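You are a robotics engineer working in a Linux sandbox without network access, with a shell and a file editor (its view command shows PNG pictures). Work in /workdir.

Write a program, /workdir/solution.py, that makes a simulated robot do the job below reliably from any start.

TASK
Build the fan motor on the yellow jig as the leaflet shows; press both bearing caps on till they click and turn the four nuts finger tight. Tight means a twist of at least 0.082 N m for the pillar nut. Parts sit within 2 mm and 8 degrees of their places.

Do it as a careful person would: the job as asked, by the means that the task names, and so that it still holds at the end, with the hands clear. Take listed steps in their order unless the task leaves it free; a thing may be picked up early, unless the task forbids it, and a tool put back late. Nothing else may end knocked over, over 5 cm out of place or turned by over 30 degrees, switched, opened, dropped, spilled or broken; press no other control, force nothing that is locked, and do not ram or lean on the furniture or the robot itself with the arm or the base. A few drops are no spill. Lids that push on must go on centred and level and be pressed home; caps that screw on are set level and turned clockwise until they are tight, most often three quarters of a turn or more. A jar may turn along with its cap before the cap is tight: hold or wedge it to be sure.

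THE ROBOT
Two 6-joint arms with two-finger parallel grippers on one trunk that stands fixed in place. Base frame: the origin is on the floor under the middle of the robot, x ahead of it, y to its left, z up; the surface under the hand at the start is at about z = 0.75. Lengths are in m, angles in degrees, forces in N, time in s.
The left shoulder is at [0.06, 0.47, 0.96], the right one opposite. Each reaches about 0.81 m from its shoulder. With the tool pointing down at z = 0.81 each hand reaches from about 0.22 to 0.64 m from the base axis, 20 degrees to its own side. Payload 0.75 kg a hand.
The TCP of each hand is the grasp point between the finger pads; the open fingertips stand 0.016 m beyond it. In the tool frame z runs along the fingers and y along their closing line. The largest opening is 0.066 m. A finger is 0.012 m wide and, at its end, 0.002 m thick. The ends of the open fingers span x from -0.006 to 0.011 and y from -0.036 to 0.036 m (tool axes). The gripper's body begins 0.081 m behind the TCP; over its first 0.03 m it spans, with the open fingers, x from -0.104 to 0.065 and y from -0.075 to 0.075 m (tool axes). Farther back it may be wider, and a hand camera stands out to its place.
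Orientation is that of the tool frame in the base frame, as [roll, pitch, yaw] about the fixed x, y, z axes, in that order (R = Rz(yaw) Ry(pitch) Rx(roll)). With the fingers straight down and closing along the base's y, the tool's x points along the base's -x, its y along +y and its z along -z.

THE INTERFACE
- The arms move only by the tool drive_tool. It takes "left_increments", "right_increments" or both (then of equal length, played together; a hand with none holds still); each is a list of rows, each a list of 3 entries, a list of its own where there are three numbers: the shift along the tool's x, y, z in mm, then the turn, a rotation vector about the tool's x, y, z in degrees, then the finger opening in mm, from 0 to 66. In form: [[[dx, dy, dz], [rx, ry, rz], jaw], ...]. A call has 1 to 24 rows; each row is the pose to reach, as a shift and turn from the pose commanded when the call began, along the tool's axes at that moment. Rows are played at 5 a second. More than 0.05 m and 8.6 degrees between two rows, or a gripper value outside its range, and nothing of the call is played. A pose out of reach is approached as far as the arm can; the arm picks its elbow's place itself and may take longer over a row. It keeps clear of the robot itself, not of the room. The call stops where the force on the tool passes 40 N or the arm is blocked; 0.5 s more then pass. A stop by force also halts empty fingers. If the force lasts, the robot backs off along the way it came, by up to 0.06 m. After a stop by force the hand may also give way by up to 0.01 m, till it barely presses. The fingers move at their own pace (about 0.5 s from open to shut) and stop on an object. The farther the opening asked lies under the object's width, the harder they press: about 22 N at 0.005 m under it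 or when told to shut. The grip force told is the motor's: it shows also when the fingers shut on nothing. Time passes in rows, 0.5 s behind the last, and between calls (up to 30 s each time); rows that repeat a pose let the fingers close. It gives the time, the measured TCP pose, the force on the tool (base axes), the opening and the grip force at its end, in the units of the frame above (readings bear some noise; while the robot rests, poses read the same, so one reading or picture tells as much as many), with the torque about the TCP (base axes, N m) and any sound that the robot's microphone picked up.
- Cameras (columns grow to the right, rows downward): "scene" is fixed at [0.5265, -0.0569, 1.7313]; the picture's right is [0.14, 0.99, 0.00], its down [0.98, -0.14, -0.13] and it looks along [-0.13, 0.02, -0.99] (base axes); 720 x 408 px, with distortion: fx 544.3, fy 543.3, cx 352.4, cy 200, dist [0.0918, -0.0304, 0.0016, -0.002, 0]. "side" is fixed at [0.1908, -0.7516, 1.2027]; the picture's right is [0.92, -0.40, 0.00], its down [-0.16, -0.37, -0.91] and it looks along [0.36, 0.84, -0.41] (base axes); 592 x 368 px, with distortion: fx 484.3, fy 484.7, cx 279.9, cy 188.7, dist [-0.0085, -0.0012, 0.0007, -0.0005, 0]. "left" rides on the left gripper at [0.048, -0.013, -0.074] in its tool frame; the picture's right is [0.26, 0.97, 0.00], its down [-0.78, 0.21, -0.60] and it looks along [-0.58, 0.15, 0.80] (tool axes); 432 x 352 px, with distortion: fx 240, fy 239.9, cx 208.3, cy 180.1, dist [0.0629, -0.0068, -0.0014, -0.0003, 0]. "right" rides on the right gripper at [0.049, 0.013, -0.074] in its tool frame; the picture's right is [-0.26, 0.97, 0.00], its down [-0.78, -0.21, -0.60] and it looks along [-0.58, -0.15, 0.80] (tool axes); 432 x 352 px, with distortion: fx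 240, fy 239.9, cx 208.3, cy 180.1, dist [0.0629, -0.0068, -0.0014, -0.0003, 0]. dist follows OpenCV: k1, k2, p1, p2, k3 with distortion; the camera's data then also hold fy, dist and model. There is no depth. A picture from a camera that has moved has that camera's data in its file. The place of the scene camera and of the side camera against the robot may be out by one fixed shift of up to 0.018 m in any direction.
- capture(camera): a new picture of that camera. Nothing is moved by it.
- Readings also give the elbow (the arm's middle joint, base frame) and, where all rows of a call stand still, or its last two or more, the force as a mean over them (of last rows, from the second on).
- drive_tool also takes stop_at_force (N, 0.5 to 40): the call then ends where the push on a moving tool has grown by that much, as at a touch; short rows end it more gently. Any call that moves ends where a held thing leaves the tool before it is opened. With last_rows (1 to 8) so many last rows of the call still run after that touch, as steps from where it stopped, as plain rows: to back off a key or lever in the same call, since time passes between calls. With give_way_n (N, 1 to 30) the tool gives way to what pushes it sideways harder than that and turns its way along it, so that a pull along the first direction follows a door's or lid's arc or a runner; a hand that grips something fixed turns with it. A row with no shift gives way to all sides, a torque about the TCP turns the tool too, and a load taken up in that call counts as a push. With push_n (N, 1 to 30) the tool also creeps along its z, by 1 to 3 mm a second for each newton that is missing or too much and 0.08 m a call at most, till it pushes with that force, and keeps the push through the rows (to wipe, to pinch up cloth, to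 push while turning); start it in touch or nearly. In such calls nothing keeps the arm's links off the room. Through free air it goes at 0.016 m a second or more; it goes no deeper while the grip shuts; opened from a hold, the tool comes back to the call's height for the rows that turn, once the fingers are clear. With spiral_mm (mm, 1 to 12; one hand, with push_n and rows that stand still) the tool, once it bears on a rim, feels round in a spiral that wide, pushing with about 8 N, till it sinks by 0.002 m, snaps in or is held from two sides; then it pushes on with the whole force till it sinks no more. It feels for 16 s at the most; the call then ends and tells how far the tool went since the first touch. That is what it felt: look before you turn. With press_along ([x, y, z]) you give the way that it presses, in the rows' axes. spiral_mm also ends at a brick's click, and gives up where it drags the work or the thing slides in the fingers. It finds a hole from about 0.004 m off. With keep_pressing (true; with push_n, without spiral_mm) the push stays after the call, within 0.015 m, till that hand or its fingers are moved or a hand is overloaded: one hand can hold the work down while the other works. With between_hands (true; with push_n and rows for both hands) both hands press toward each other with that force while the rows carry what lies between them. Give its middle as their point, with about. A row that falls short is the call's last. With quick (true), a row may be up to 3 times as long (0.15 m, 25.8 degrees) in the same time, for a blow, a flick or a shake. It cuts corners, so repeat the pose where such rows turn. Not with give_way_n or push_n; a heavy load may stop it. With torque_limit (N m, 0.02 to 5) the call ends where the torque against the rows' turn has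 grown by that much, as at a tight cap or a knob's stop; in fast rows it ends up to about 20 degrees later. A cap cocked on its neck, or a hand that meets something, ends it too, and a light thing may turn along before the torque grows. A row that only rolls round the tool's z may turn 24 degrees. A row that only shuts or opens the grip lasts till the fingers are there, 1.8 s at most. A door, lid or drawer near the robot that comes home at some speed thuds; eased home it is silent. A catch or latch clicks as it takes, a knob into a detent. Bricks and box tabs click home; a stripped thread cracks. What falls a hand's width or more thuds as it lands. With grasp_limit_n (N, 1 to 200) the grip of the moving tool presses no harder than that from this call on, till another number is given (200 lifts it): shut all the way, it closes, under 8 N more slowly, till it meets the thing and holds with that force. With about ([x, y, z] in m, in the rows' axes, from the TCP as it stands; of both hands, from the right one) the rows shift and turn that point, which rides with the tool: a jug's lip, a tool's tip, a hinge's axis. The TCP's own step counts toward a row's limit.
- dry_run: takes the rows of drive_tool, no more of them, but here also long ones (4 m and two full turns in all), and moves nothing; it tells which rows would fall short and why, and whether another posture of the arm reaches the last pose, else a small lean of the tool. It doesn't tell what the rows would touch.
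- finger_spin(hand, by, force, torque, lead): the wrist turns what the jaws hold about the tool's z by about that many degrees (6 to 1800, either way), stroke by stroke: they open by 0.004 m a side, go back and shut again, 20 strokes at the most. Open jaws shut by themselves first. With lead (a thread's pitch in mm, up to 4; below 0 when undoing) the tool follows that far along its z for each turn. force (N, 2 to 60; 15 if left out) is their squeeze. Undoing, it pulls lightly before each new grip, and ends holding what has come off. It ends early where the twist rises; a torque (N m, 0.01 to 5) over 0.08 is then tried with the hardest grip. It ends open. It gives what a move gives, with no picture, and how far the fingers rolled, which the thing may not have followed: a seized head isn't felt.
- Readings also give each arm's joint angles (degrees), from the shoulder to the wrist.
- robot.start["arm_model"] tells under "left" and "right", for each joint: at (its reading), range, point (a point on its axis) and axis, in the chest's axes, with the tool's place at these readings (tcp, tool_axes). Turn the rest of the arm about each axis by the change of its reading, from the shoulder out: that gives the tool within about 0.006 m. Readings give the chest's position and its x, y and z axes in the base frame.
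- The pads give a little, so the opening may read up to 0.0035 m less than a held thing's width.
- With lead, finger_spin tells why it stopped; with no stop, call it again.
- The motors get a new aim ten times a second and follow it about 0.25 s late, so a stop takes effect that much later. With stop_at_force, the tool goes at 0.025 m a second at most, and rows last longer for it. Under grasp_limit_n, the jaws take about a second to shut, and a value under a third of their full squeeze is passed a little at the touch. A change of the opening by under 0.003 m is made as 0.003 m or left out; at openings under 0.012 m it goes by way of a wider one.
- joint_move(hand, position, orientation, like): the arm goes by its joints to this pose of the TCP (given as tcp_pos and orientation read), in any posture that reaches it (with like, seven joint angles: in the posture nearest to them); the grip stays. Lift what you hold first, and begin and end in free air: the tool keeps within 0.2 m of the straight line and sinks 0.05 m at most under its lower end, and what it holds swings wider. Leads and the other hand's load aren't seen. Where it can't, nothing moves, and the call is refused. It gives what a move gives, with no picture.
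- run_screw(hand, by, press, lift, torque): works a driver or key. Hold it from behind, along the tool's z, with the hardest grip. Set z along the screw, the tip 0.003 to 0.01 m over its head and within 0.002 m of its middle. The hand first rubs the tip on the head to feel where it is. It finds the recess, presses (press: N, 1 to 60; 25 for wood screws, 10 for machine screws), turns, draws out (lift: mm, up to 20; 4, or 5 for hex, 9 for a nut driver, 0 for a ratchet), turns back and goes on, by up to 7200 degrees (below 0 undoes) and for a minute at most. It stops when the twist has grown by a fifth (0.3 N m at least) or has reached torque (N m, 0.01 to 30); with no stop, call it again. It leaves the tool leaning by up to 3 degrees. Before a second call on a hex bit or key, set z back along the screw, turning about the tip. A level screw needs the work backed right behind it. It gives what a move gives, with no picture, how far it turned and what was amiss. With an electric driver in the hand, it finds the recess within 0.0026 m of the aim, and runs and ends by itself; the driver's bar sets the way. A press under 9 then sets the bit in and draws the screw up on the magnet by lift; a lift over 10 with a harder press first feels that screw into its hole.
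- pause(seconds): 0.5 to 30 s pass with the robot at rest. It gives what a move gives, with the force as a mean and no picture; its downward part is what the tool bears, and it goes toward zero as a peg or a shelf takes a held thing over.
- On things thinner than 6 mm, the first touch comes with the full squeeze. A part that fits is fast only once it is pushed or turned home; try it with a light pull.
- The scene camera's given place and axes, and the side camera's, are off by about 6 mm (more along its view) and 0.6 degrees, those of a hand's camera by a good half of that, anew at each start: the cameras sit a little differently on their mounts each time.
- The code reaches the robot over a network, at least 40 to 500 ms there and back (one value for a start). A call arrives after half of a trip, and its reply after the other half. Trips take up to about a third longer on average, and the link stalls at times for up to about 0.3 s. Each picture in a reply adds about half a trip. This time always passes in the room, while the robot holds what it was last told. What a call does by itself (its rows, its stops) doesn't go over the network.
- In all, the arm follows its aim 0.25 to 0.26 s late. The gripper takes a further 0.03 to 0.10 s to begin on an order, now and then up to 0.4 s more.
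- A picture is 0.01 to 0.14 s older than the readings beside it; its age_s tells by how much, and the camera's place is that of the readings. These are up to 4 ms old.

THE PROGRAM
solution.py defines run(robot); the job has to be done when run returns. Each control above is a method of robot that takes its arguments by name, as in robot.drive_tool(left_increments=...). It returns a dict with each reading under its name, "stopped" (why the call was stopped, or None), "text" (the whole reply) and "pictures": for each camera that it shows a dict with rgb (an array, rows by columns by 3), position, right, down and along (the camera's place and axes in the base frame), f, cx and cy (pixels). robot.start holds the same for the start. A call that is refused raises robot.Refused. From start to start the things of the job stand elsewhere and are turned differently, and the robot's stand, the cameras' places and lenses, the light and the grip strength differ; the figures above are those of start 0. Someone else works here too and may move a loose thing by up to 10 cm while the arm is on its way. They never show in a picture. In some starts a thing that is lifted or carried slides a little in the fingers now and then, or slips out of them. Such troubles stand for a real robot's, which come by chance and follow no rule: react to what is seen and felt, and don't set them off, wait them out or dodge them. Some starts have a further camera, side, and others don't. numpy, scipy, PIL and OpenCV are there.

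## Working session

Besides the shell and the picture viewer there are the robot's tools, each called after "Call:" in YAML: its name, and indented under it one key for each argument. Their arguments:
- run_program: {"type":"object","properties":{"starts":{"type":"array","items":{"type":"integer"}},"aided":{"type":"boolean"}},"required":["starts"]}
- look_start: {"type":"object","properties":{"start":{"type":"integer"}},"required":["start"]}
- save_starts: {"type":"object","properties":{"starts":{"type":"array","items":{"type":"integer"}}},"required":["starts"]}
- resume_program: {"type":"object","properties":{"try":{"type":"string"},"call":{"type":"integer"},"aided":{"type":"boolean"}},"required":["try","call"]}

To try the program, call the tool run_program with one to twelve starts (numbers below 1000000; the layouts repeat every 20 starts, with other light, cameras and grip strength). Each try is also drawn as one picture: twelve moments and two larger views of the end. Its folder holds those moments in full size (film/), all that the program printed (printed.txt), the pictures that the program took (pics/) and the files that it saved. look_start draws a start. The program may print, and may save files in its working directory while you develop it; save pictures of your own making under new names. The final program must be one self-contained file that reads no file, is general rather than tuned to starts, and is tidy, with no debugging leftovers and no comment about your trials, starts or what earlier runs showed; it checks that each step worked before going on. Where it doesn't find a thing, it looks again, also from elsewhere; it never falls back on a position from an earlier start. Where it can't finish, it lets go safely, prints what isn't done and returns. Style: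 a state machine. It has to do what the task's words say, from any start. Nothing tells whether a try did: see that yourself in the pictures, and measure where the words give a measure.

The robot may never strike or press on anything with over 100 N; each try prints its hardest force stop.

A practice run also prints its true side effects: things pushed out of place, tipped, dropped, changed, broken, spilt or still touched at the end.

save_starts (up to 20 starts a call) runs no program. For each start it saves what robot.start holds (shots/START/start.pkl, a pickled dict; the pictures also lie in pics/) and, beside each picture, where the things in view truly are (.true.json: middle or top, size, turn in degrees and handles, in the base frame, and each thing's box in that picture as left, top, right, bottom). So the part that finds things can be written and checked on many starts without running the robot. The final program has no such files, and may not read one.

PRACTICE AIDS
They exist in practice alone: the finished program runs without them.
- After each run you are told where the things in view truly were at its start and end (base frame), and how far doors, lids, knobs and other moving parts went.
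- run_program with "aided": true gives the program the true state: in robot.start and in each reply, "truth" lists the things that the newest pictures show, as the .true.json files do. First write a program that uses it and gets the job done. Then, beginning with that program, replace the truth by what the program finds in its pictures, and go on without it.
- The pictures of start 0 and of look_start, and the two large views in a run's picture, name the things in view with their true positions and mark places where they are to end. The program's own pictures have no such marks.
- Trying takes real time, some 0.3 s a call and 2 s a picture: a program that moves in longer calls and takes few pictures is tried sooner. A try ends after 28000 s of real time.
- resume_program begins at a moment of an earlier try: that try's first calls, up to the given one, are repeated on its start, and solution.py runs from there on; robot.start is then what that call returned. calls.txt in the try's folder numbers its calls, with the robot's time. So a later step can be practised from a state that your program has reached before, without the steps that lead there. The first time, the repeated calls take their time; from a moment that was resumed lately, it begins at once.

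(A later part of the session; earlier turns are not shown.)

```bash
cd /workdir; cat dev/rp.py; cat dev/wrap.py
```

```text
"""offline replay of pictures"""
import sys,pickle,re,json,glob; sys.path.insert(0,'/workdir/dev')
from wrap import *
import wrap as W
W.log=print
def pics(d):
    calls=[l.split() for l in open(d+'/calls.txt')]
    caps=[int(c[0]) for c in calls if c[-1]=='capture']; F=[f for f in sorted(glob.glob(d+'/pics/*.json'),key=lambda f:int(f.split('/')[-1].split('_')[0])) if '/000_' not in f]
    return dict(zip(caps,F)) if len(caps)==len(F) else dict(zip(caps[::-1],F[::-1]))
def load(f):
    p=json.load(open(f)); p['rgb']=cv2.imread(f[:-4]+'png')[...,::-1].copy(); return p
class Rep:
    Refused=RuntimeError
    def __init__(s,d,n): s.P=pics(d); s.n=n; s.clock=0
    def capture(s,camera):
        s.n+=1; assert camera in s.P[s.n],(s.n,s.P[s.n]); p=load(s.P[s.n]); a=s.job.arms[camera=='right']
        R=camera_axes(p)@rv(CAMERA_MOUNT[camera][0]).T; a.q=a.inverse(R,np.array(p['position'])*1000-R@CAMERA_MOUNT[camera][1])
        return {'pictures':{camera:p}}
def job(run,st,n):
    d=glob.glob('/workdir/runs/'+run+'*')[0]; j=pickle.load(open(d+'/st/%d.pkl'%st,'rb')); r=Rep(d,n); r.job=j; j.robot=r; j.keep=False; upgrade(j)
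    for a in j.arms: a.robot=r
    for b in j.bench.things: b.shape=KINDS[b.name].shape
    return j
"""dev wrapper round core.Job: logs, overlays, checkpoints"""
import pickle,sys,os,time,glob,traceback,builtins
from core import *
import core
np.set_printoptions(precision=2,suppress=True,linewidth=220)
def log(*a): builtins.print(*a,file=open('log.txt','a'))
class Tap:
    def __init__(s,robot,n=0): s.r=robot; s.n=n; s.start=robot.start; s.Refused=robot.Refused; s.clock=0
    def __getstate__(s): return dict(n=s.n,clock=s.clock)
    def __setstate__(s,d): s.__dict__.update(d)
    def __getattr__(s,k):
        if k.startswith('__') or k in('r','n','clock'): raise AttributeError(k)
        f=getattr(s.r,k)
        def g(**kw):
            try: o=f(**kw)
            except s.Refused as e:
                s.n+=COUNT_REFUSED; builtins.print(s.n,k,'REFUSED',str(e)[:150],file=open('trace.txt','a')); raise
            s.n+=1
            if k!='capture':
                s.clock=o['clock']
                extra=[l for l in o['text'].split('\n') if not l.startswith(('clock','left_','right_','chest','stops so','stopped in','left joints','right joints'))]
                n=kw.get('hand') or ('left' if 'left_increments' in kw else 'right')
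                builtins.print(s.n,k[:5],n[0],len(kw.get(n+'_increments',())),o['clock'],np.array(o[n+'_tcp_pos'])*1000,o[n+'_joint angles'],o[n+'_wrist_force'],o[n+'_wrist_torque'][2],o[n+'_finger_gap'],file=open('trace.txt','a'))
                s.__dict__.setdefault('rec',[]).append((o[n+'_wrist_torque'][2],o[n+'_finger_gap']*1000))
                if extra or o['stopped']: log('   !!',s.n,k,str(o['stopped'])[:120],str(extra)[:300])
            return o
        return g
COUNT_REFUSED=1
def draw(view,bodies,others=(),s=2,crop=None,gamma=.7,span=2,flip=True):
    im=cv2.resize((255*(view.rgb[...,::-1]/255.)**gamma).astype(np.uint8),None,fx=s,fy=s,interpolation=cv2.INTER_CUBIC)
    if bodies:
      e=Edges(view,bodies,others).seek(span); r=e.misses()
      for uv,w,m in zip(e.uv,e.weight/np.maximum(e.share,1e-6),r):
        c=(0,255,0) if w>.3 and abs(m)<.7 else ((0,255,255) if w>.3 else (255,0,255))
        cv2.circle(im,tuple(np.round((uv+.5)*s-.5).astype(int)),0 if s<3 else 1,c,-1)
    if crop is not None:
        x,y,w,h=[int(v*s) for v in crop]; x=max(0,min(x,im.shape[1]-w)); y=max(0,min(y,im.shape[0]-h)); im=im[y:y+h,x:x+w]
    return np.ascontiguousarray(im[::-1,::-1]) if flip else im
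View.__getstate__=lambda s:{k:v for k,v in s.__dict__.items() if k not in('img','gx','gy','nearest','tint','likenesses')}
def _set(s,d):
    s.__dict__.update(d); View.__init__(s,dict(rgb=s.rgb,f=s.focal[0],fy=s.focal[1],cx=s.centre[0],cy=s.centre[1],dist=s.dist),s.frame,s.screens)
View.__setstate__=_set
_settle=Arm.settle
def settle(a,*x,**k):
    n=a.robot.n; m=_settle(a,*x,**k); log('   ',a.robot.n,'settle',a.name[0],a.robot.n-n,m); return m
Arm.settle=settle
_sink=Arm.sink
def sink(a,d):
    p=a.pose()[1]; _sink(a,d); log('   ',a.robot.n,'sink',round(d,1),a.pose()[1]-p,'F',a.force)
Arm.sink=sink
def say(*a): log('>>>',*a); (builtins.print(*a) if 'is done' not in str(a) else None)
core.print=say
class Dev(Job):
    keep=True
    def see(s,arms,*loose):
        before=[(b.R.copy(),b.p.copy()) for b in loose]
        os.makedirs('see',exist_ok=True)
        views=super().see(arms,*loose); T=s.bench.things; J=s.bench.jig.p
        t='    %d see'%s.robot.n
        for v in views:
            e=Edges(v,T).seek(1.5); d=v.tool.offset(); t+=' %s %.2f/%d sur %s %.1f'%(v.arm.name[0],*e.agreement(),d[:3].round(1),np.degrees(np.linalg.norm(d[3:])))
        for b,(R,p) in zip(loose,before):
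            t+=' | %s %.2f %.2f %d moved %s %s at %s %s'%(b.name,*resemblance(views,b,T),(b.p-p).round(1),to_rv(b.R@R.T).round(0),(b.world()[1]-J).round(1),to_rv(b.world()[0]).round(0))
        log(t); s.last=views
        if s.keep: cv2.imwrite('see/%04d.jpg'%s.robot.n,np.hstack([draw(v,T) for v in views]),[1,88])
        return views
    def advance(s):
        if s.state in(State.CHOOSE,State.FIT,State.TIGHTEN,State.THREAD,State.RUN_DOWN,State.RECOVER,State.PRESS,State.CHECK):
            s.last=None; os.makedirs('st',exist_ok=True); pickle.dump(s,open('st/%d.pkl'%s.robot.n,'wb'))
        log(s.robot.n,'t=%d'%s.robot.clock,s.state.name,s.done,STEPS[min(s.done,18)].name)
        was=s.state; r=super().advance()
        if was is State.CHOOSE and r is State.PICK: p=s.plan; log('    plan %.2f'%p.score,p.arm.name,p.part.p,p.tilt,round(p.take),round(p.give),p.spot)
        if was in(State.SURVEY,State.FIND) and s.bench: log('    map',s.bench.jig.p,round(bearing(s.bench.jig.R[:,0]),1),s.bench.mat.p,s.bench.mat_half,'missing',s.bench.missing(),[(b.name,*b.p.round().astype(int).tolist()[:2]) for b in s.bench.loose()])
        if s.done>=getattr(s,'until',99): return None
        return r
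    def wrench(s):
        g=s.stroke; s.robot.rec=[]; r=super().wrench(); R=np.array(s.robot.rec[1:-1]).reshape(-1,2).T; log('   ',s.robot.n,'wrench',g.arm.name[0],np.round(g[1:]),'idle',round(s.idle,2),r,R[0],R[1].round(1)); return r
    def rehearse(s):
        r=super().rehearse(); log('   ',s.robot.n,'rehearsed',s.stroke.arm.name[0],np.round(s.stroke[1:]),s.stroke.arm.trim.ravel()); return r
    def straddle(s):
        log('   ',s.robot.n,'straddle',s.stroke.arm.miss(*s.nut_pose(s.stroke.first))); super().straddle()
    def let_go(s,arm,jaw):
        log('   ',s.robot.n,'release at',round(s.held_height(),1),'low',s.step.low,arm.force); super().let_go(arm,jaw)
    def sight_nut(s,h):
        super().sight_nut(h); log('   ',s.robot.n,'nut height',round(s.plan.part.p[2],2),round(bearing(s.plan.part.R[:,0])%60),np.round(resemblance(s.last,s.plan.part,s.bench.things),2),'jig',s.bench.jig.p[:2],round(bearing(s.bench.jig.R[:,0]),1))
    def wiggle(s,p,*a):
        h=s.held_height(); super().wiggle(p,*a); log('   ',s.robot.n,'wiggled',round(h,1),'->',round(s.held_height(),1),s.plan.arm.force)
def upgrade(j):
    for k,v in dict(margin=14,drag=np.zeros(3),trouble=Lost if getattr(j,'lost',0) else Trouble).items(): j.__dict__.setdefault(k,v)
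    j.bench.__dict__.setdefault('inspected',[])
def go(robot,run=None,call=None,until=99,state=None):
    if run:
        j=pickle.load(open(glob.glob('/workdir/runs/%s*'%run)[0]+'/st/%d.pkl'%call,'rb')); t=j.robot; t.r,t.start,t.Refused=robot,robot.start,robot.Refused
        for b in j.bench.things: b.shape=KINDS[b.name].shape
        if 'built' in j.bench.__dict__:
            for b in j.bench.__dict__.pop('built')[1:]: b.move_to(j.bench.jig)
        upgrade(j)
        if state: j.state=State[state]
    else: j=Dev(Tap(robot))
    j.until=until
    try: j.run()
    except Exception: log(traceback.format_exc()); builtins.print(traceback.format_exc()[-700:])
    builtins.print('END',j.robot.n,j.robot.clock,'done',j.done)
def load(robot,run,call):
    j=pickle.load(open(glob.glob('/workdir/runs/%s*'%run)[0]+'/st/%d.pkl'%call,'rb')); t=j.robot; t.r,t.start,t.Refused=robot,robot.start,robot.Refused
    for b in j.bench.things: b.shape=KINDS[b.name].shape
    return j
```

```bash
cd /workdir && grep -n -A3 "CHECK" runs/054_start138/log.txt | cut -c1-220 | head -50; grep -c capture runs/054_start138/calls.txt; ls runs/054_start138/pics/*.json | wc -l; grep -c REFUSED runs/054_start138/trace.txt
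```

```text
32:59 t=114 CHECK 0 rear bell
33-    61 see l 0.67/2096 sur [ 0.  -0.1  0. ] 0.0 r 0.72/2674 sur [ 0.  -0.1  0.4] 0.1 | rear bell 0.73 0.16 1282 moved [0.6 0.6 0.2] [0. 0. 0.] at [ 0.6  0.6 24. ] [ 0.  0. -1.]
34-61 t=114 NEXT 0 rear bell
35->>> step 1 is done: rear bell
--
48:90 t=160 CHECK 1 bush
49-    92 see l 0.65/2896 sur [-0.5  0.3 -0.2] 0.2 r 0.65/1990 sur [0.1 0.1 0.3] 0.1 | bush 0.62 0.26 171 moved [-0.7 -1.   0.8] [ 1. -0.  0.] at [-0.1 -0.4 28.3] [ 1. -0. -1.]
50-92 t=160 NEXT 1 bush
51->>> step 2 is done: bush
--
68:126 t=206 CHECK 2 felt
69-    128 see l 0.70/3150 sur [-0.8  0.3  0.7] 0.1 r 0.62/2145 sur [-0.1 -0.2 -0.3] 0.1 | felt 0.86 0.65 290 moved [-0.2  0.4  0.2] [-0. -1.  0.] at [ 0.1  0.5 30.6] [-0. -1. -1.]
70-128 t=206 NEXT 2 felt
71->>> step 3 is done: felt
--
86:179 t=257 CHECK 3 cap
87-    181 see l 0.72/2818 sur [-0.9  0.2  1. ] 0.3 r 0.68/2033 sur [-0.   0.  -0.1] 0.0 | cap 0.70 0.86 365 moved [-0.4 -0.3  0.5] [1. 1. 0.] at [ 0.2  0.3 29.9] [ 1.  1. -1.]
88-181 t=257 PRESS 3 cap
89-    185 see l 0.69/2525 sur [ 0.5 -0.3 -0.2] 0.2 r 0.65/2034 sur [0.6 0.6 0.2] 0.2 | cap 0.84 0.78 273 moved [ 0.1  0.3 -0.3] [-0. -0. -0.] at [ 0.2  0.6 29.7] [-0. -0. -1.]
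--
122:246 t=357 CHECK 4 stator
123-    248 see l 0.72/1683 sur [-0.1  0.  -0.1] 0.0 r 0.69/1506 sur [-0.   0.  -0.4] 0.2 | stator 0.70 0.37 602 moved [0.3 0.2 0.2] [-0.  1. -1.] at [ 0.3  0.2 43.4] [-0.  1. -2.]
124-248 t=357 NEXT 4 stator
125->>> step 5 is done: stator
--
138:274 t=401 CHECK 5 armature
139-    276 see l 0.69/1338 sur [-0.3 -0.  -0.1] 0.1 r 0.65/1470 sur [ 0.1 -0.   0. ] 0.0 | armature 0.56 0.00 432 moved [-0.4 -0.9 -0.2] [-0.  0. -0.] at [ 0.3 -0.3 42.4] [-0.  0. -1.]
140-276 t=401 NEXT 5 armature
141->>> step 6 is done: armature
--
158:311 t=451 CHECK 6 spacer
159-    313 see l 0.69/2440 sur [-0.4  0.1 -0.1] 0.1 r 0.69/927 sur [0.1 0.1 0. ] 0.0 | spacer 0.66 0.78 250 moved [-0.4  0.2  0.7] [-0. -1.  0.] at [-0.2  0.3 65.7] [-0. -1. -1.]
160-313 t=451 NEXT 6 spacer
161->>> step 7 is done: spacer
--
181:349 t=501 CHECK 7 front bell
182-    351 see l 0.69/1655 sur [ 0.1  0.  -0. ] 0.0 r 0.65/1743 sur [0.4 0.  0.2] 0.1 | front bell 0.73 0.35 986 moved [0.3 0.2 0.5] [ 0.  0. -0.] at [ 0.3  0.2 63.8] [ 0.  0. -1.]
183-351 t=501 NEXT 7 front bell
184->>> step 8 is done: front bell
--
197:375 t=540 CHECK 8 bush
198-    377 see l 0.66/1042 sur [ 0.2 -0.1  0. ] 0.0 r 0.70/1233 sur [ 0.2 -0.3  0. ] 0.1 | bush 0.59 0.32 127 moved [-0.1 -0.1  0.4] [-1. -0. -0.] at [ 0.3 -0.2 84. ] [-1. -0. -1.]
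199-377 t=540 NEXT 8 bush
200->>> step 9 is done: bush
--
217:410 t=587 CHECK 9 felt
218-    412 see l 0.70/1860 sur [ 0.1  0.1 -0.1] 0.0 r 0.65/1359 sur [-0.2  0.2  0.1] 0.0 | felt 0.46 0.09 351 moved [-0.1 -0.1  0. ] [ 0.  0. -0.] at [ 0.3 -0.1 85.9] [ 0.  0. -1.]
219-412 t=587 NEXT 9 felt
220->>> step 10 is done: felt
--
261
265
13
```

```bash
cd /workdir && cat src/g_job.py | sed -n 1,400p
```

```text
# ---- The job ----

MOST_STRAIN, HANDS_APART, TURNING_ROOM = 3.15, 14, 45
# Where the hands look for a lost part: how far to their own side, with what heading and tilt, and how far ahead.
SEARCH_PLACES = ((.46, 15, 25, 0), (.4, 20, 5, -60), (.3, 15, 5, -170), (.59, 50, 12, 0), (.25, 30, 15, 0),
                 (.75, 0, 10, 0), (.45, 35, 20, 50), (.85, 0, 5, -170))
THREAD_PITCH, THREAD_START, FINGER_TIGHT, SPANNER = .8, 91.7, .082, 10.9


class State(Enum):
    SURVEY = auto()
    CHOOSE = auto()
    FIND = auto()
    PICK = auto()
    HAND_OVER = auto()
    FIT = auto()
    CHECK = auto()
    PRESS = auto()
    THREAD = auto()
    RUN_DOWN = auto()
    TIGHTEN = auto()
    NEXT = auto()
    RECOVER = auto()
    FINISH = auto()


class Plan(NamedTuple):
    """How an arm moves a part: the tool's tilt, its headings where it takes and gives the part, and its opening.
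    With a spot, the part is only set down there for the other arm."""
    score: float
    arm: Arm
    part: Body
    tilt: float
    take: float
    give: float
    jaw: float
    spot: np.ndarray = None


class Stroke(NamedTuple):
    """How an arm turns a nut: the tool's tilt, the degrees of a stroke and the heading where it begins."""
    arm: Arm
    tilt: float
    span: float
    first: float


def require(condition, otherwise, kind=Trouble):
    if not condition:
        raise kind(otherwise)


class Hands:
    """The two arms at the bench: seeing, and moving clear of the things and of each other."""

    def __init__(self, robot):
        self.robot, self.bench, self.margin = robot, None, HANDS_APART
        self.arms = [Arm(robot, 'left'), Arm(robot, 'right')]

    def other(self, arm):
        return self.arms[arm is self.arms[0]]

    def see(self, arms, *loose):
        """Take pictures with these hands, and fit the hands and some loosened bodies to them."""
        views = [arm.look() for arm in arms]
        tools = {arm: Frame(*arm.pose()) for arm in self.arms} | {view.arm: view.tool for view in views}
        things, jig = self.bench.things, self.bench.jig
        for arm, tool in tools.items():
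            if arm.load:
                arm.load.parent = tool
        for view in views:
            view.screens += fingers(tools[self.other(view.arm)], self.other(view.arm).gap)
            self.register(view, [b for b in self.bench.built() + self.bench.loose() if b not in loose or b is jig])
        for body in loose:
            search([(view, [b for b in things if body in b.chain()]) for view in views], body, things, tries=100)
        fit([(view, things) for view in views], [view.tool for view in views] + list(loose), spans=(3, 2, 1.5))
        for view in views:
            view.arm.learn(view)
        for body in loose:
            body.fix()
        self.bench.notice_gaps(views)
        return views

    def register(self, view, landmarks):
        """Find a view's place among some landmarks; if it fits badly where it should be, also farther off."""
        trials = []
        for spread in (1, 4):
            search([(view, landmarks)], view.arm.expect(view, spread).tool, self.bench.things, tries=60 * spread)
            share = fit([(view, landmarks)], [view.tool], self.bench.things, spans=(3, 2))[0].agreement()[0]
            trials.append((share - .02 * spread, view.tool.R, view.tool.p, view.tool.prior))
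            if share > .6:
                break
        _, view.tool.R, view.tool.p, view.tool.prior = max(trials, key=lambda trial: trial[0])

    def room(self, arm, pose, hand):
        """How far a hand at a pose is from the things and from the mat."""
        R, p = pose
        over_mat = (hand @ R[2]).min() + p[2] - self.bench.jig.p[2]
        return min(clearance(R, p, hand, self.bench.obstacles(), 15), over_mat - 4)

    def route(self, arm, R, p, jaw):
        """Joint readings up, across and down to a pose, as three lists."""
        A, b = arm.pose(arm.goal)
        hands = [hand_skin(arm.gap, arm.load)] + ([] if arm.load else [hand_skin(jaw)])
        for z in max(b[2], p[2]) + np.arange(0, 200, 10):
            start, end = arm.reachable(A, np.r_[b[:2], z]), arm.reachable(R, np.r_[p[:2], z])
            q0, q1 = arm.joints(A, start), arm.joints(R, end)
            way = np.linspace(q0, q1, arm.rows_between(q0, q1, 12, 5) + 1)
            if all(self.room(arm, arm.pose(q), hand) > 11 for q in way for hand in hands):
                break
        return (arm.line(A, start, 14) if z > b[2] + 1 else [], arm.swing(q0, q1),
                arm.line(R, p, 18, (R, end)) if z > p[2] + 1 else [])

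    def travel(self, arm, R, p, jaw=None, alone=False):
        """Go to a pose over the things; the other hand gives way first if it has to."""
        jaw = arm.jaw if jaw is None else jaw
        up, across, down = self.route(arm, R, p, jaw)
        if not alone:
            self.make_room(arm, up + across + down)
        arm.follow(up + across + down, [arm.jaw] * len(up) + [jaw] * len(across + down))

    def passes_by(self, arm, path):
        """How near a hand comes to the other one along some joint readings."""
        there = self.other(arm).pose()
        return min(apart(arm.pose(q), there) for q in path)

    def make_room(self, arm, path, margin=0):
        if not self.other(arm).load and self.passes_by(arm, path) < max(margin, self.margin):
            self.withdraw(self.other(arm))

    def withdraw(self, arm):
        """Draw a hand back to its own side; from near the other hand it first steps aside."""
        rest = attitude(30 * arm.side, 25), np.array([400, -250 * arm.side, self.bench.jig.p[2] + 180])
        for _ in range(3):
            if self.passes_by(arm, sum(self.route(arm, *rest, OPEN), [])) > 2 * HANDS_APART:
                break
            self.step_aside(arm)
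        self.travel(arm, *rest, OPEN, alone=True)

    def step_aside(self, arm):
        """Move a hand a short way, to where it has the most room from the other hand and from the things."""
        (R, p), hand = arm.pose(arm.goal), hand_skin(arm.gap)

        def merit(path):
            room = min(self.room(arm, arm.pose(q), hand) for q in path)
            outward = -arm.side * (arm.pose(path[-1])[1] - p)[1]
            return min(self.passes_by(arm, path[-1:]), 8 * room, 80 + 80 * ease(path[-1])) + outward / 10
        shifts = [Rz(a) @ [45, 0, rise] for a in range(0, 360, 30) for rise in (0, 25)] + [40 * UP]
        arm.follow(max((arm.line(R, p + shift, 10) for shift in shifts), key=merit))

    def back_off(self, arm):
        """Rise from a part that has been let go, to where the camera sees it."""
        R, p = arm.pose(arm.goal)
        for _ in range(2):
            with suppress(Slip):
                arm.go(R, p + 20 * UP, pace=7)
                return self.travel(arm, R, p + 25 * UP - 70 * R[:, 2], OPEN)

    def watch(self, arm, parts, worker):
        """Bring a hand's camera to where it sees these parts while the other hand works."""
        pose = lookout(arm, parts, worker, self.bench.obstacles(), self.margin + HANDS_APART)
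        if pose is None:
            self.withdraw(arm)
        elif np.linalg.norm(pose[1] - arm.pose()[1]) > 12 or np.linalg.norm(to_rv(pose[0] @ arm.pose()[0].T)) > 4:
            self.travel(arm, *pose, OPEN)

    def lift(self, arm, height):
        """Raise what a hand has gripped; far out, where the shoulder is too weak for it, by the other joints."""
        R, p = arm.pose(arm.goal)
        if arm.strain(arm.goal) < MOST_STRAIN:
            arm.go(R, p + height * UP, pace=8)
            if arm.q[1] < arm.goal[1] + 1.5:
                return
            arm.halt()
        inward, hand = bearing(arm.shoulder - p), hand_skin(arm.gap, arm.load)
        paths = [self.hauling(arm, inward + turn) for turn in (0, -20, 20)]
        path = max(paths, key=lambda path: min(min(self.room(arm, arm.pose(q), hand) for q in path[4:]), 8))
        self.make_room(arm, path)
        arm.follow(path)

    @staticmethod
    def hauling(arm, direction):
        """Joint readings up and then along a direction, with the shoulder still and the hand yawing instead."""
        (R, p), yaw, path = arm.pose(arm.goal), 0, []
        for shift in [7.5 * UP] * 4 + [Rz(direction) @ [7.5, 0, 0]] * 16:
            p = p + shift
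            while arm.joints(Rz(yaw) @ R, p)[1] < arm.goal[1] and abs(yaw) < 70:
                yaw -= .25 * arm.side
            path.append(arm.joints(Rz(yaw) @ R, p))
            path[-1][1] = arm.goal[1]
        return path

    def let_go(self, arm, jaw):
        """Open a hand on what it has set down."""
        arm.load.parent = Frame(*arm.pose())
        arm.load.move_to(None)
        heavy, arm.load, arm.weight = arm.weight > 1, None, 0.
        if heavy:
            arm.follow([arm.goal])
        arm.grip(min(jaw, OPEN), grasp_limit_n=200)


class Job(Hands):
    """The state machine that builds the motor. Each state's method returns the next state."""

    def __init__(self, robot):
        super().__init__(robot)
        self.state, self.failed, self.trouble, self.plan, self.unseen = State.SURVEY, None, None, None, []
        self.done = self.troubles = self.clicks = 0
        self.jolted = False
        self.attitude, self.stroke, self.idle, self.drag = np.eye(3), None, 0., np.zeros(3)

    def run(self):
        while self.state:
            self.state = self.advance()

    def advance(self):
        try:
            return getattr(self, self.state.name.lower())()
        except (Trouble, self.robot.Refused) as trouble:
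            print(f'{self.state.name.lower()}, step {self.done + 1}: {trouble}')
            self.troubles += 4 if self.state is State.FIND else 1
            self.margin = HANDS_APART + 7 * min(self.troubles - 1, 3)
            if self.state is State.FINISH:
                return None
            if self.state is not State.RECOVER:
                self.failed, self.trouble = self.state, type(trouble)
            return State.RECOVER if self.troubles < 8 else State.FINISH

    @property
    def step(self):
        return STEPS[self.done]

    def axis(self, guide, height):
        """The point, at a height over the mat, on the line along which a guide takes the step's part."""
        R, p = self.guide(guide).world()
        p = p + R @ [*self.step.at, 0]
        return p + R[:, 2] * (self.bench.jig.p[2] + height - p[2]) / R[2, 2]

    def guide(self, name):
        return max((b for b in self.bench.built() if b.name == name), key=lambda b: b.world()[1][2])

    def seat(self, height):
        return self.axis(self.step.stages[-1][0], height)

    def carrying(self, point, yaw=None):
        """The tool's pose that holds the part at a point, as upright as the arm's reach allows.
        A small part may lean a little, and farther where the hand would have no room at its seat."""
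        plan, small = self.plan, not KINDS[self.step.name].weight
        R = upright(plan.part, plan.give, bearing(self.bench.jig.R[:, 0]) if yaw is None else yaw)
        back = to_rv(attitude(plan.give, plan.tilt) @ R.T)
        for _ in range(8):
            if ease(plan.arm.joints(R, point - R @ plan.part.p)) > -.4 and not (small and self.cramped(R)):
                break
            R = rv(back / 8) @ R
        if not small or np.linalg.norm(to_rv(R @ self.attitude.T)) > 3 or self.cramped(self.attitude):
            self.attitude = R
        return self.attitude, point - self.attitude @ plan.part.p

    def cramped(self, R):
        """Whether the hand, at this attitude, has less room at the part's seat than it was planned to have."""
        plan, hand, seat = self.plan, hand_skin(self.plan.arm.gap), self.seat(self.step.low + 3)
        room, planned = (clearance(A, seat - A @ plan.part.p, hand, self.bench.built(), 1.5)
                         for A in (R, attitude(plan.give, plan.tilt)))
        return plan.spot is None and room < planned - .7

    def held_at(self, point=np.zeros(3)):
        """Where a point of the held part is, by the arm's readings."""
        R, p = self.plan.arm.pose()
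        return R @ (self.plan.part.R @ point + self.plan.part.p) + p

    def held_height(self):
        return self.held_at()[2] - self.bench.jig.p[2]

    def holds(self, arm):
        return -4.5 < arm.gap - self.step.width < 2

    def look_round(self, across, heading, tilt, ahead=0):
        """Bring each hand's camera over its own side of the mat."""
        mat = self.bench.mat
        reach = np.abs(mat.R[1, :2]) @ self.bench.mat_half
        for arm in self.arms:
            point = mat.p + [ahead, -arm.side * across * reach, 0]
            self.travel(arm, *vantage(arm, point, heading * arm.side, tilt), OPEN)

    def survey(self):
        """Find the jig, the mat and the parts."""
        for arm in self.arms:
            arm.halt()
        guesses = []
        for camera in self.robot.start['pictures']:
            if not guesses:
                pic = self.robot.capture(camera=camera)['pictures'][camera]
                guesses = guess_jig(View(pic, Frame(camera_axes(pic), np.array(pic['position']) * 1000)))
        require(guesses, 'no camera shows the jig')
        self.bench = bench = Bench(guesses[0])
        views, jigs = zip(*[self.sight_jig(arm) for arm in self.arms])
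        bench.anchor(views, jigs)
        for view in views:
            view.arm.learn(view)
        views = list(views) + self.see(self.arms)
        bench.outline(views)
        bench.discover(views, [name for name in bench.missing() if KINDS[name].radius > 10])
        bench.adjust(views)
        self.look_round(.59, 50, 12)
        views += self.see(self.arms)
        bench.adjust(views)
        bench.forget(views, .55)
        bench.complete(views)
        bench.adjust(views)
        bench.outline(views)
        for view in views[-2:]:
            view.arm.learn(view)
        return State.CHOOSE

    def sight_jig(self, arm):
        """A hand's first view of the jig, and the jig as it shows there. The hand ends over its own side of the mat."""
        centre = self.bench.jig.p
        for aside, heading in ((30, 30), (0, 45), (70, 15)):
            self.travel(arm, *vantage(arm, centre + [25, -arm.side * aside, 0], heading * arm.side, 25), OPEN)
            view = arm.look()
            for p in guess_jig(view):
                jig = try_out(view, 'jig', p, [], 13, lean=3.5)
                if credit([view], jig, []) > .65:
                    self.travel(arm, *vantage(arm, centre + [25, -arm.side * 140, 0], 15 * arm.side, 25), OPEN)
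                    return view, jig
        raise Trouble(f'the {arm.name} hand does not see the jig')

    def find(self):
        """Look for the missing parts from one place after another."""
        bench = self.bench
        for place in SEARCH_PLACES:
            self.look_round(*place)
            views, known = self.see(self.arms), list(bench.things)
            bench.complete(views, astray=True)
            for part in [b for b in bench.things if b not in known]:
                self.confirm(part, views)
            if not bench.missing():
                break
        self.unseen = bench.missing()
        require(bench.loose(self.step.name), f'no {self.step.name} is to be seen')
        return State.CHOOSE

    def confirm(self, part, views):
        """Look at a part that has turned up from another side, and find it anew in all the views."""
        seer = max(views, key=lambda view: resemblance([view], part, self.bench.things)[2])
        arm = min(self.arms, key=lambda arm: np.linalg.norm(part.p - arm.shoulder))
        self.watch(arm, [part], [seer.tool.world()])
        self.bench.drop(part)
        self.bench.inspected.append(part.p)
        self.bench.discover(views + self.see([arm]), [part.name], astray=True)

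    def weigh_up(self, arm, part, spot=None):
        """The best way for an arm to take a part to its seat, or to a spot on the table."""
        step, bench, plans = self.step, self.bench, []
        bodies = bench.obstacles(part)
        for tilt in step.tilts:
            taking = -np.inf
            for play in (12, 6):
                if taking < .2:
                    score, heading = best_heading(arm, step, part.p, bearing(part.R[:, 0]), tilt, [step.width + play],
                                                  bodies, (0, 25, 50))
                    if score - (12 - play) / 30 > taking:
                        taking, take, jaw = score - (12 - play) / 30, heading, min(step.width + play + 1, OPEN)
            if spot is not None:
                giving, give = best_heading(arm, step, spot, 0, tilt, [step.width + 6], bodies, (0, 25, 50))
            elif step.name == 'nut':
                giving, give = best_start(arm, step, self.seat(step.low), tilt, bodies)
            else:
                giving, give = best_heading(arm, step, self.seat(step.low + 3), bearing(bench.jig.R[:, 0]), tilt,
                                            [step.width, step.width + 5], bodies, (0, 10, 25, 45, 65))
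            plans.append(Plan(min(taking, giving) - .08 * len(plans), arm, part, tilt, take, give, jaw, spot))
            if plans[-1].score > .6:
                break
        return max(plans, key=lambda plan: plan.score)

    def table_spot(self):
        """A free place on the table before the mat, which both arms reach."""
        bench, kind = self.bench, KINDS[self.step.name]
        places = [np.array([x, y]) for x in np.arange(500, 280, -4.) for y in (0, 40, -40, 80, -80)]
        places = [xy for xy in places if bench.off_mat(xy) > 56
                  and all(np.linalg.norm(b.p[:2] - xy) > 80 for b in bench.loose() if b is not self.plan.part)]
        xy = min(places, key=lambda xy: np.linalg.norm(xy - [500, 0]) + abs(xy[1]))
        return np.r_[xy, bench.floor(xy) + FOOT.get(self.step.name, 0)]

    def choose(self):
        """Decide which part to take with which arm; where neither reaches both it and its seat, it is handed over."""
        parts = self.bench.loose(self.step.name)
        if not parts or set(self.bench.missing()) - set(self.unseen):
            return State.FIND
        pairs = sorted(product(self.arms, parts),
                       key=lambda pair: (pair[0].name != self.step.hand, np.linalg.norm(pair[1].p - pair[0].shoulder)))
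        plans = []
        for arm, part in pairs:
            plan = self.weigh_up(arm, part)
            dislike = (.4 + .2 * KINDS[part.name].weight) * (arm.name != self.step.hand)
            plans.append(plan._replace(score=plan.score - dislike))
            if plans[-1].score > .1:
                break
        self.plan = max(plans, key=lambda plan: plan.score)
```

```bash
cd /workdir && cat src/g_job.py | sed -n 400,780p
```

```text
        self.plan = max(plans, key=lambda plan: plan.score)
        if self.plan.score < -.1:
            spot = self.table_spot()
            self.plan = max((self.weigh_up(arm, part, spot) for arm, part in pairs
                             if np.linalg.norm(part.p - spot) > 30), key=lambda plan: plan.score, default=self.plan)
        require(self.plan.score > -.3, f'the {self.step.name} is out of reach')
        return State.PICK

    def post_watcher(self):
        """Put the free hand where it sees the part go on."""
        step, plan = self.step, self.plan
        heights = [entry for _, entry, _ in step.stages[::-1]]
        parts = [Body(plan.part.shape, p=self.seat(z), name=step.name) for z in heights]
        worker = [grasp_pose(step, self.seat(z), plan.give, plan.tilt) for z in heights + [step.low, 125, 160]]
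        worker.append((worker[0][0], worker[0][1] + 25 * UP - 70 * worker[0][0][:, 2]))
        self.watch(self.other(plan.arm), parts, worker)

    def approach(self):
        """Bring the open hand over the part, from another side if it is turned otherwise than it seemed.
        Returns the heading that is square to it."""
        step, period = self.step, KINDS[self.step.name].period
        for _ in range(3):
            plan, part = self.plan, self.plan.part
            R, p = grasp_pose(step, part.p, plan.take, plan.tilt)
            self.travel(plan.arm, R, p + 25 * UP, plan.jaw)
            views = self.see([plan.arm], part.loosen((2, 2, .3), (.01, .01, {0: .01, 60: 20, 90: 5}[period])))
            require(resemblance(views, part, self.bench.things)[0] > .33, f'the {step.name} is not where it was', Lost)
            askew = wrap(bearing(part.R[:, 0]) - plan.take, period) if period else 0
            if abs(askew) < 15:
                return plan.take + askew
            self.plan = self.weigh_up(plan.arm, part, plan.spot)
            require(self.plan.score > -.3, f'the {step.name} is out of reach')
        raise Trouble(f'it is not clear how the {step.name} is turned')

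    def pick(self):
        """Grip the part and lift it."""
        heading = self.approach()
        step, plan = self.step, self.plan
        arm, part, kind = plan.arm, plan.part, KINDS[step.name]
        miss = arm.settle(*grasp_pose(step, part.p, heading, plan.tilt), *((1.2, 1.2) if kind.weight else (.8, .7)))
        require(miss[2] < 3, f'the fingers do not get down to the {step.name}')
        arm.grip(0, grasp_limit_n=2 if step.name == 'felt' else 200)
        require(self.holds(arm), f'the fingers have not shut on the {step.name}')
        if step.name == 'nut':
            part.R = Rz(heading)
        part.move_to(Frame(*arm.pose()))
        part.p[1] = 0
        arm.load, arm.weight, arm.goal = part, kind.weight, arm.q
        self.lift(arm, 50 if step.name == 'armature' else 30)
        self.track([arm])
        return State.FIT if plan.spot is None else State.HAND_OVER

    def track(self, arms, *loose):
        """See how the held part sits in the fingers; if it fits badly where it was, also farther off."""
        arm, part, trials = self.plan.arm, self.plan.part, []
        R, p = part.R, part.p
        for shift, turn in ((1, 3.5), (4, 12)):
            require(self.holds(arm), f'the {part.name} has left the fingers', Slip)
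            part.R, part.p = R, p
            part.loosen((shift, .35 * shift, shift), (turn / 2, turn, turn / 2))
            share = resemblance(self.see(arms, part, *loose), part, self.bench.things)[0]
            trials.append((share - .015 * shift, part.R, part.p))
            if share > .42 and not self.jolted:
                break
            loose = ()
        share, part.R, part.p = max(trials, key=lambda trial: trial[0])
        require(share > .22, f'the {part.name} is not seen in the fingers')

    def set_down(self, spot):
        """Stand the held part on a spot and let go of it."""
        arm, part = self.plan.arm, self.plan.part
        self.travel(arm, *self.carrying(spot + 12 * UP, 0))
        self.track([arm])
        arm.go(*self.carrying(spot - 3 * UP, 0), pace=3)
        self.let_go(arm, self.step.width + 12)
        part.R = Rz(bearing(part.R[:, 0]))
        self.back_off(arm)
        self.see([arm], part.loosen((2, 2, 1.5), (.01, .01, 3)))

    def hand_over(self):
        """Leave the part where the other arm reaches it."""
        self.set_down(self.plan.spot)
        return State.CHOOSE

    def enter(self, guide, entry, tolerance):
        """Centre the held part over a guide and start it on.
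        A hard part that catches may slide up between the fingers, which then shut a little farther."""
        arm, part, step = self.plan.arm, self.plan.part, self.step
        nose = min(part.shape.slabs[:, 5].min(), 0) * UP
        low = max(entry - 7, step.low)
        on = max(entry - 3, step.rest + 2.5, low + 3.5)
        for _ in range(3):
            for _ in range(3):
                arm.settle(*self.carrying(self.axis(guide, entry + 4)), tolerance, 1.5, part.R @ nose + part.p)
                self.track(self.arms, *self.loosened(guide))
                if np.hypot(*(self.held_at(nose) - self.axis(guide, entry))[:2]) < tolerance + .2:
                    break
            if self.held_height() < entry + 8.5:
                gap = arm.gap
                arm.sink(max(self.held_height() - low, 1))
                if self.held_height() > on:
                    self.wiggle(self.axis(guide, low))
                if self.held_height() <= on and (arm.gap > gap - .5 or step.name == 'felt'):
                    return
            self.jolted = True
            arm.go(*self.carrying(self.axis(guide, entry + 10)), pace=5)
        raise Trouble(f'the {step.name} does not go on')

    def loosened(self, guide):
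        """The guide, freed for a fit as far as it has play, and the jig if the hand may have pushed it."""
        body, jig = self.guide(guide), [self.bench.shaken()] if self.jolted else []
        if guide == 'armature':
            return jig + [body.loosen((.3, .3, .3), (.7, .7, .01))]
        return jig + [body.loosen((.4, .4, .2), .01)] if guide == 'bush' else jig

    def wiggle(self, point, width=2.2):
        """Feel round a point with the held part."""
        R, p = self.carrying(point)
        arm = self.plan.arm
        arm.follow([arm.joints(R, p + Rz(a) @ [r * width, 0, 0]) for r in (.45, .7, 1) for a in np.arange(7) * 360 / 7]
                   + [arm.joints(R, p)])

    def lower(self):
        """Run the held part down its guide; where it catches, ease off and feel round."""
        arm, step = self.plan.arm, self.step
        if step.low < step.stages[-1][1] - 7:
            arm.go(*self.carrying(self.seat(step.low)), pace=6)
        for width in (2.5, 3.5, 4.5):
            if self.held_height() < step.low + 5.5:
                return
            self.wiggle(self.seat(self.held_height() - 2), width)
            arm.go(*self.carrying(self.seat(step.low)), pace=4)

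    def fit(self):
        """Bring the held part over its seat and lower it all the way."""
        arm, step = self.plan.arm, self.step
        guide, entry, _ = step.stages[0]
        self.post_watcher()
        self.travel(arm, *self.carrying(self.axis(guide, max(entry, ROD_TOP) + 17)))
        self.track(self.arms, *self.loosened(guide))
        self.clicks = arm.clicks
        for stage in step.stages:
            self.enter(*stage)
        if step.name == 'nut':
            return State.THREAD
        self.lower()
        self.let_go(arm, step.width + (8 if KINDS[step.name].weight else 5))
        self.back_off(arm)
        return State.CHECK

    def check(self):
        """See that the part sits in its place, and hides what should be behind it."""
        step, part, bench = self.step, self.plan.part, self.bench
        if step.name == 'nut':
            if part.parent is None:
                part.R, part.p = np.eye(3), self.seat(THREAD_START)
                part.move_to(bench.jig)
            self.take_up_stroke()
            return State.RUN_DOWN
        seat, square = self.seat(step.rest), KINDS[step.name].period == 90
        for spread, least in ((1.2, .45), (2.5, .5)):
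            part.R, part.p, part.parent = bench.jig.R.copy(), seat.copy(), None
            part.loosen(*spread * np.array([[1, 1, 3.3], [2, 2, 1.7]] if square else [[1, 1, 1.7], [2, 2, .01]]))
            views = self.see(self.arms, part)
            (edges, colour, _), off = resemblance(views, part, bench.things), part.p - seat
            if edges + min(colour, .15) - transparency(views, part, bench.things) > least and off[2] > -3.3:
                break
        else:
            raise Lost(f'the {step.name} is not seen in its place')
        seated = np.hypot(*off[:2]) < 2.5 and off[2] < 2.5 and slant(part.R) < 8
        require(seated, f'the {step.name} is not seated', Unseated)
        if step.name != 'armature':
            part.R = Rz(bearing(part.R[:, 0]))
        part.move_to(bench.jig)
        return State.PRESS if step.name == 'cap' else State.NEXT

    def press(self):
        """Press the cap with the fingertips, harder and harder, till it clicks."""
        arm, cap = self.plan.arm, self.plan.part
        R = attitude(self.plan.give, self.plan.tilt)
        p = cap.world()[1] + cap.shape.slabs[0, 6] * UP - R @ [10.9, 0, TIP]
        self.travel(arm, R, p + 15 * UP, 18)
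        self.see(self.arms, cap.loosen((.5, .5, .5), .01))
        p = cap.world()[1] + cap.shape.slabs[0, 6] * UP - R @ [10.9, 0, TIP]
        arm.settle(R, p + 7 * UP, .8, 1.5)
        arm.sink(7)
        aim, give = arm.aim, -np.degrees(arm.forward(arm.q)[2][2]) / 1000 / PRESS_STIFFNESS
        for force in (6, 11, 16, 21, 26, 31):
            arm.drive([aim + give * (force - 2.5), aim + give * force])
            if (arm.clicks > self.clicks and force > 10) or arm.force[2] > 32:
                break
        arm.drive([aim + give * force / 2, aim])
        self.back_off(arm)
        require(arm.clicks > self.clicks, 'the cap has not clicked')
        self.see(self.arms, cap.loosen((.5, .5, 1), .01))
        return State.NEXT

    def thread(self):
        """Give the nut a first turn while pressing it onto its rod, so that the thread holds it, and let go."""
        arm, step = self.plan.arm, self.step
        (R, p), centre = arm.pose(arm.goal), self.seat(step.low)
        turn = first_turn(arm, step, centre, self.plan.tilt, self.plan.give, self.bench.obstacles())
        path = [arm.joints(Rz(-a) @ R, centre + Rz(-a) @ (p - centre) - min(a / 2, 4) * UP)
                for a in np.linspace(0, turn, int(turn / 3) + 2)[1:]]
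        self.make_room(arm, path, TURNING_ROOM)
        arm.follow(path)
        self.let_go(arm, step.width + 8)
        self.plan.part.move_to(self.bench.jig)
        return State.CHECK

    def nut_pose(self, heading):
        """The tool's pose with the fingertips on the nut."""
        height = max(self.plan.part.p[2] - THREAD_PITCH / 2, self.step.rest)
        return grasp_pose(self.step, self.seat(height), heading, self.stroke.tilt)

    def arc(self):
        """Joint readings along a clockwise stroke round the nut, leaning against the way that it drags the jig."""
        arm, _, span, first = self.stroke
        shares = np.linspace(0, 1, int(span / 7) + 2)
        poses = [self.nut_pose(first - span * t) for t in shares]
        return [arm.joints(R, p - self.drag * t) for (R, p), t in zip(poses, shares)]

    def straddle(self):
        """Bring the open fingers round the nut, to where a stroke begins."""
        arm, pose = self.stroke.arm, self.nut_pose(self.stroke.first)
        if np.linalg.norm(arm.miss(*pose)) > 2:
            arm.settle(*pose, 1.2, 1.6)

    def rehearse(self):
        """Go through a stroke step by step with open fingers, so that the arm learns its errors and its friction there.
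        Returns the twist that the arm reads with nothing to turn."""
        arm, arc, twists = self.stroke.arm, self.arc(), []
        for path in (arc[1:], arc[-2::-1]):
            for q in path:
                arm.follow([q])
                arm.retrim()
                twists.append(arm.torque[2])
            arm.jump(arm.goal)
            self.see([arm])
        return np.median(twists[:len(arc) - 1])

    def unwind(self, arc):
        """Open the fingers and go back to the start of a stroke."""
        arm = self.stroke.arm
        reached = np.linalg.norm(arc - arm.goal, axis=1).argmin()
        arm.follow([arm.goal] * 2 + arc[reached::-1], self.step.width + 8)

    def spin(self, jaw, skip=0):
        """One stroke with the fingers barely shut, like a spanner's, so that they don't drag the jig about.
        They stay open over the first degrees that are to be skipped."""
        arm, arc, wide = self.stroke.arm, self.arc(), self.step.width + 8
        k = min(round(skip / self.stroke.span * (len(arc) - 1)), len(arc) - 1)
        lead = arc[1:k + 1] + [arc[k]] * (2 if k else 0)
        turn, back = [arc[k] if k else arm.goal] * 2 + arc[k + 1:], [arc[-1]] * 2 + arc[-2::-1]
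        try:
            arm.follow(lead + turn + back, [wide] * len(lead) + [jaw] * len(turn) + [wide] * len(back))
        except Slip:
            self.unwind(arc)

    def wrench(self):
        """One slow stroke at full squeeze. It ends where the nut takes the twist and forces the fingers apart."""
        arm, arc, tight = self.stroke.arm, self.arc(), False
        with suppress(Slip):
            arm.grip(0)
            for q in arc[1:]:
                if self.holds(arm) and not tight:
                    arm.follow([q])
                    tight = arm.torque[2] - self.idle > 1.5 * FINGER_TIGHT and arm.gap > self.step.width - .5
        self.unwind(arc)
        return tight

    def sight_nut(self, height):
        """See where the jig is now and how far down its rod the nut is, which should be at about this height."""
        arm, nut, bench = self.plan.arm, self.plan.part, self.bench
        arm.jump(arm.goal)
        bench.drop(nut)
        view, = self.see([arm], bench.shaken())
        found = try_out(view, 'nut', self.seat(height), bench.things, (.3, .3, 1.5))
        nut.R, nut.p, nut.parent = found.R, found.p, None
        bench.things.append(nut.move_to(bench.jig))
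        tip = view.project([self.seat(ROD_TOP - depth) for depth in (1.5, 2.5, 3.5)])
        brass = np.median(view.sample(tints(view), tip)[:, 1]) > 1
        require(brass or resemblance([view], nut, bench.things)[0] > .55, 'the nut is not seen on its rod', Lost)

    def take_up_stroke(self):
        """Choose the arm and the tilt that turn the nut farthest in one stroke, and bring that hand to it."""
        step, plan = self.step, self.plan
        seat, bodies = self.seat(step.rest), self.bench.obstacles(plan.part)
        strokes = [Stroke(arm, tilt, *widest_stroke(arm, step, seat, tilt, bodies))
                   for arm, tilt in product(self.arms, step.tilts)]
        self.stroke = max(strokes, key=lambda s: s.span + 12 * (s.arm is plan.arm) - s.tilt / 5)
        arm, self.drag = self.stroke.arm, np.zeros(3)
        require(self.stroke.span >= 35, 'there is no room to turn the nut')
        if arm is not plan.arm:
            self.withdraw(plan.arm)
        self.plan = plan._replace(arm=arm)
        self.make_room(arm, self.arc(), TURNING_ROOM)
        R, p = self.nut_pose(self.stroke.first)
        self.travel(arm, R, p + 22 * UP, step.width + 8)
        self.sight_nut(plan.part.p[2])
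        self.straddle()

    def run_down(self):
        """Turn the nut down its rod, a turn at a time, till it goes no farther. Where it lags, the fingers shut closer.
        They first shut square to its flats, so as not to turn it back out of the thread."""
        self.idle = self.rehearse()
        nut, jaw, strokes = self.plan.part, SPANNER, 3 if self.stroke.span > 60 else 6
        self.straddle()
        self.spin(jaw, max(wrap(self.stroke.first - bearing(nut.world()[0][:, 0]) - 15, 60) + 15, 0))
        while jaw > SPANNER - 4:
            before, place = nut.p[2], self.seat(self.step.rest)
            self.straddle()
            for _ in range(strokes):
                self.spin(jaw)
            self.sight_nut(max(before - THREAD_PITCH, self.step.rest))
            drift = self.seat(self.step.rest) - place
            if np.linalg.norm(drift) > .9:
                self.drag = np.clip(self.drag + 2 * drift / strokes, -2, 2)
            if before - nut.p[2] < .45:
                if nut.p[2] < self.step.rest + 2:
                    return State.TIGHTEN
                jaw -= .8
        raise Trouble('the nut does not run down')

    def tighten(self):
        """Turn the nut at full squeeze till it has twice withstood the twist that is asked for."""
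        proofs = 0
        for _ in range(12):
            self.straddle()
            proofs += self.wrench()
            self.sight_nut(self.plan.part.p[2])
            if proofs == 2:
                self.back_off(self.plan.arm)
                return State.NEXT
        raise Trouble('the nut is not tight')

    def next(self):
        print(f'step {self.done + 1} is done: {self.step.name}')
        self.done, self.troubles, self.jolted, self.margin = self.done + 1, 0, False, HANDS_APART
        return State.CHOOSE if self.done < len(STEPS) else State.FINISH

    def recover(self):
        """Get clear of the things and take the step up again from where it stands."""
        if self.failed in (State.SURVEY, State.CHOOSE, State.FIND):
            return State.SURVEY if self.failed is State.SURVEY else State.FIND
        arm, part = self.plan.arm, self.plan.part
        self.jolted |= self.failed is State.FIT
        if arm.load and self.holds(arm) and self.failed is not State.THREAD:
            return State.FIT if self.plan.spot is None else State.HAND_OVER
        if self.trouble is Unseated:
            self.plan = self.weigh_up(arm, part)
            require(self.plan.score > -.3, f'the {part.name} cannot be taken off again')
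            return State.PICK
        if arm.load:
            self.let_go(arm, self.step.width + 5)
        else:
            arm.grip(min(max(arm.gap, self.step.width + 5), OPEN), grasp_limit_n=200)
        lost = issubclass(self.trouble, Lost)
        if self.failed is not State.CHECK or self.step.name == 'nut':
            self.back_off(arm)
        if self.failed not in (State.PICK, State.HAND_OVER) and not (self.failed is State.CHECK and lost):
            return State.CHECK
        if lost or self.troubles > 1:
            self.bench.drop(part)
        return State.CHOOSE

    def finish(self):
        """Set down what is held, draw both hands back and tell what isn't done."""
        print('not done:', ', '.join(step.name for step in STEPS[self.done:]) or 'nothing')
        for arm in self.arms:
            if arm.load:
                self.set_down(self.table_spot())
        for arm in self.arms if self.bench else ():
            self.withdraw(arm)


def run(robot):
    Job(robot).run()
```

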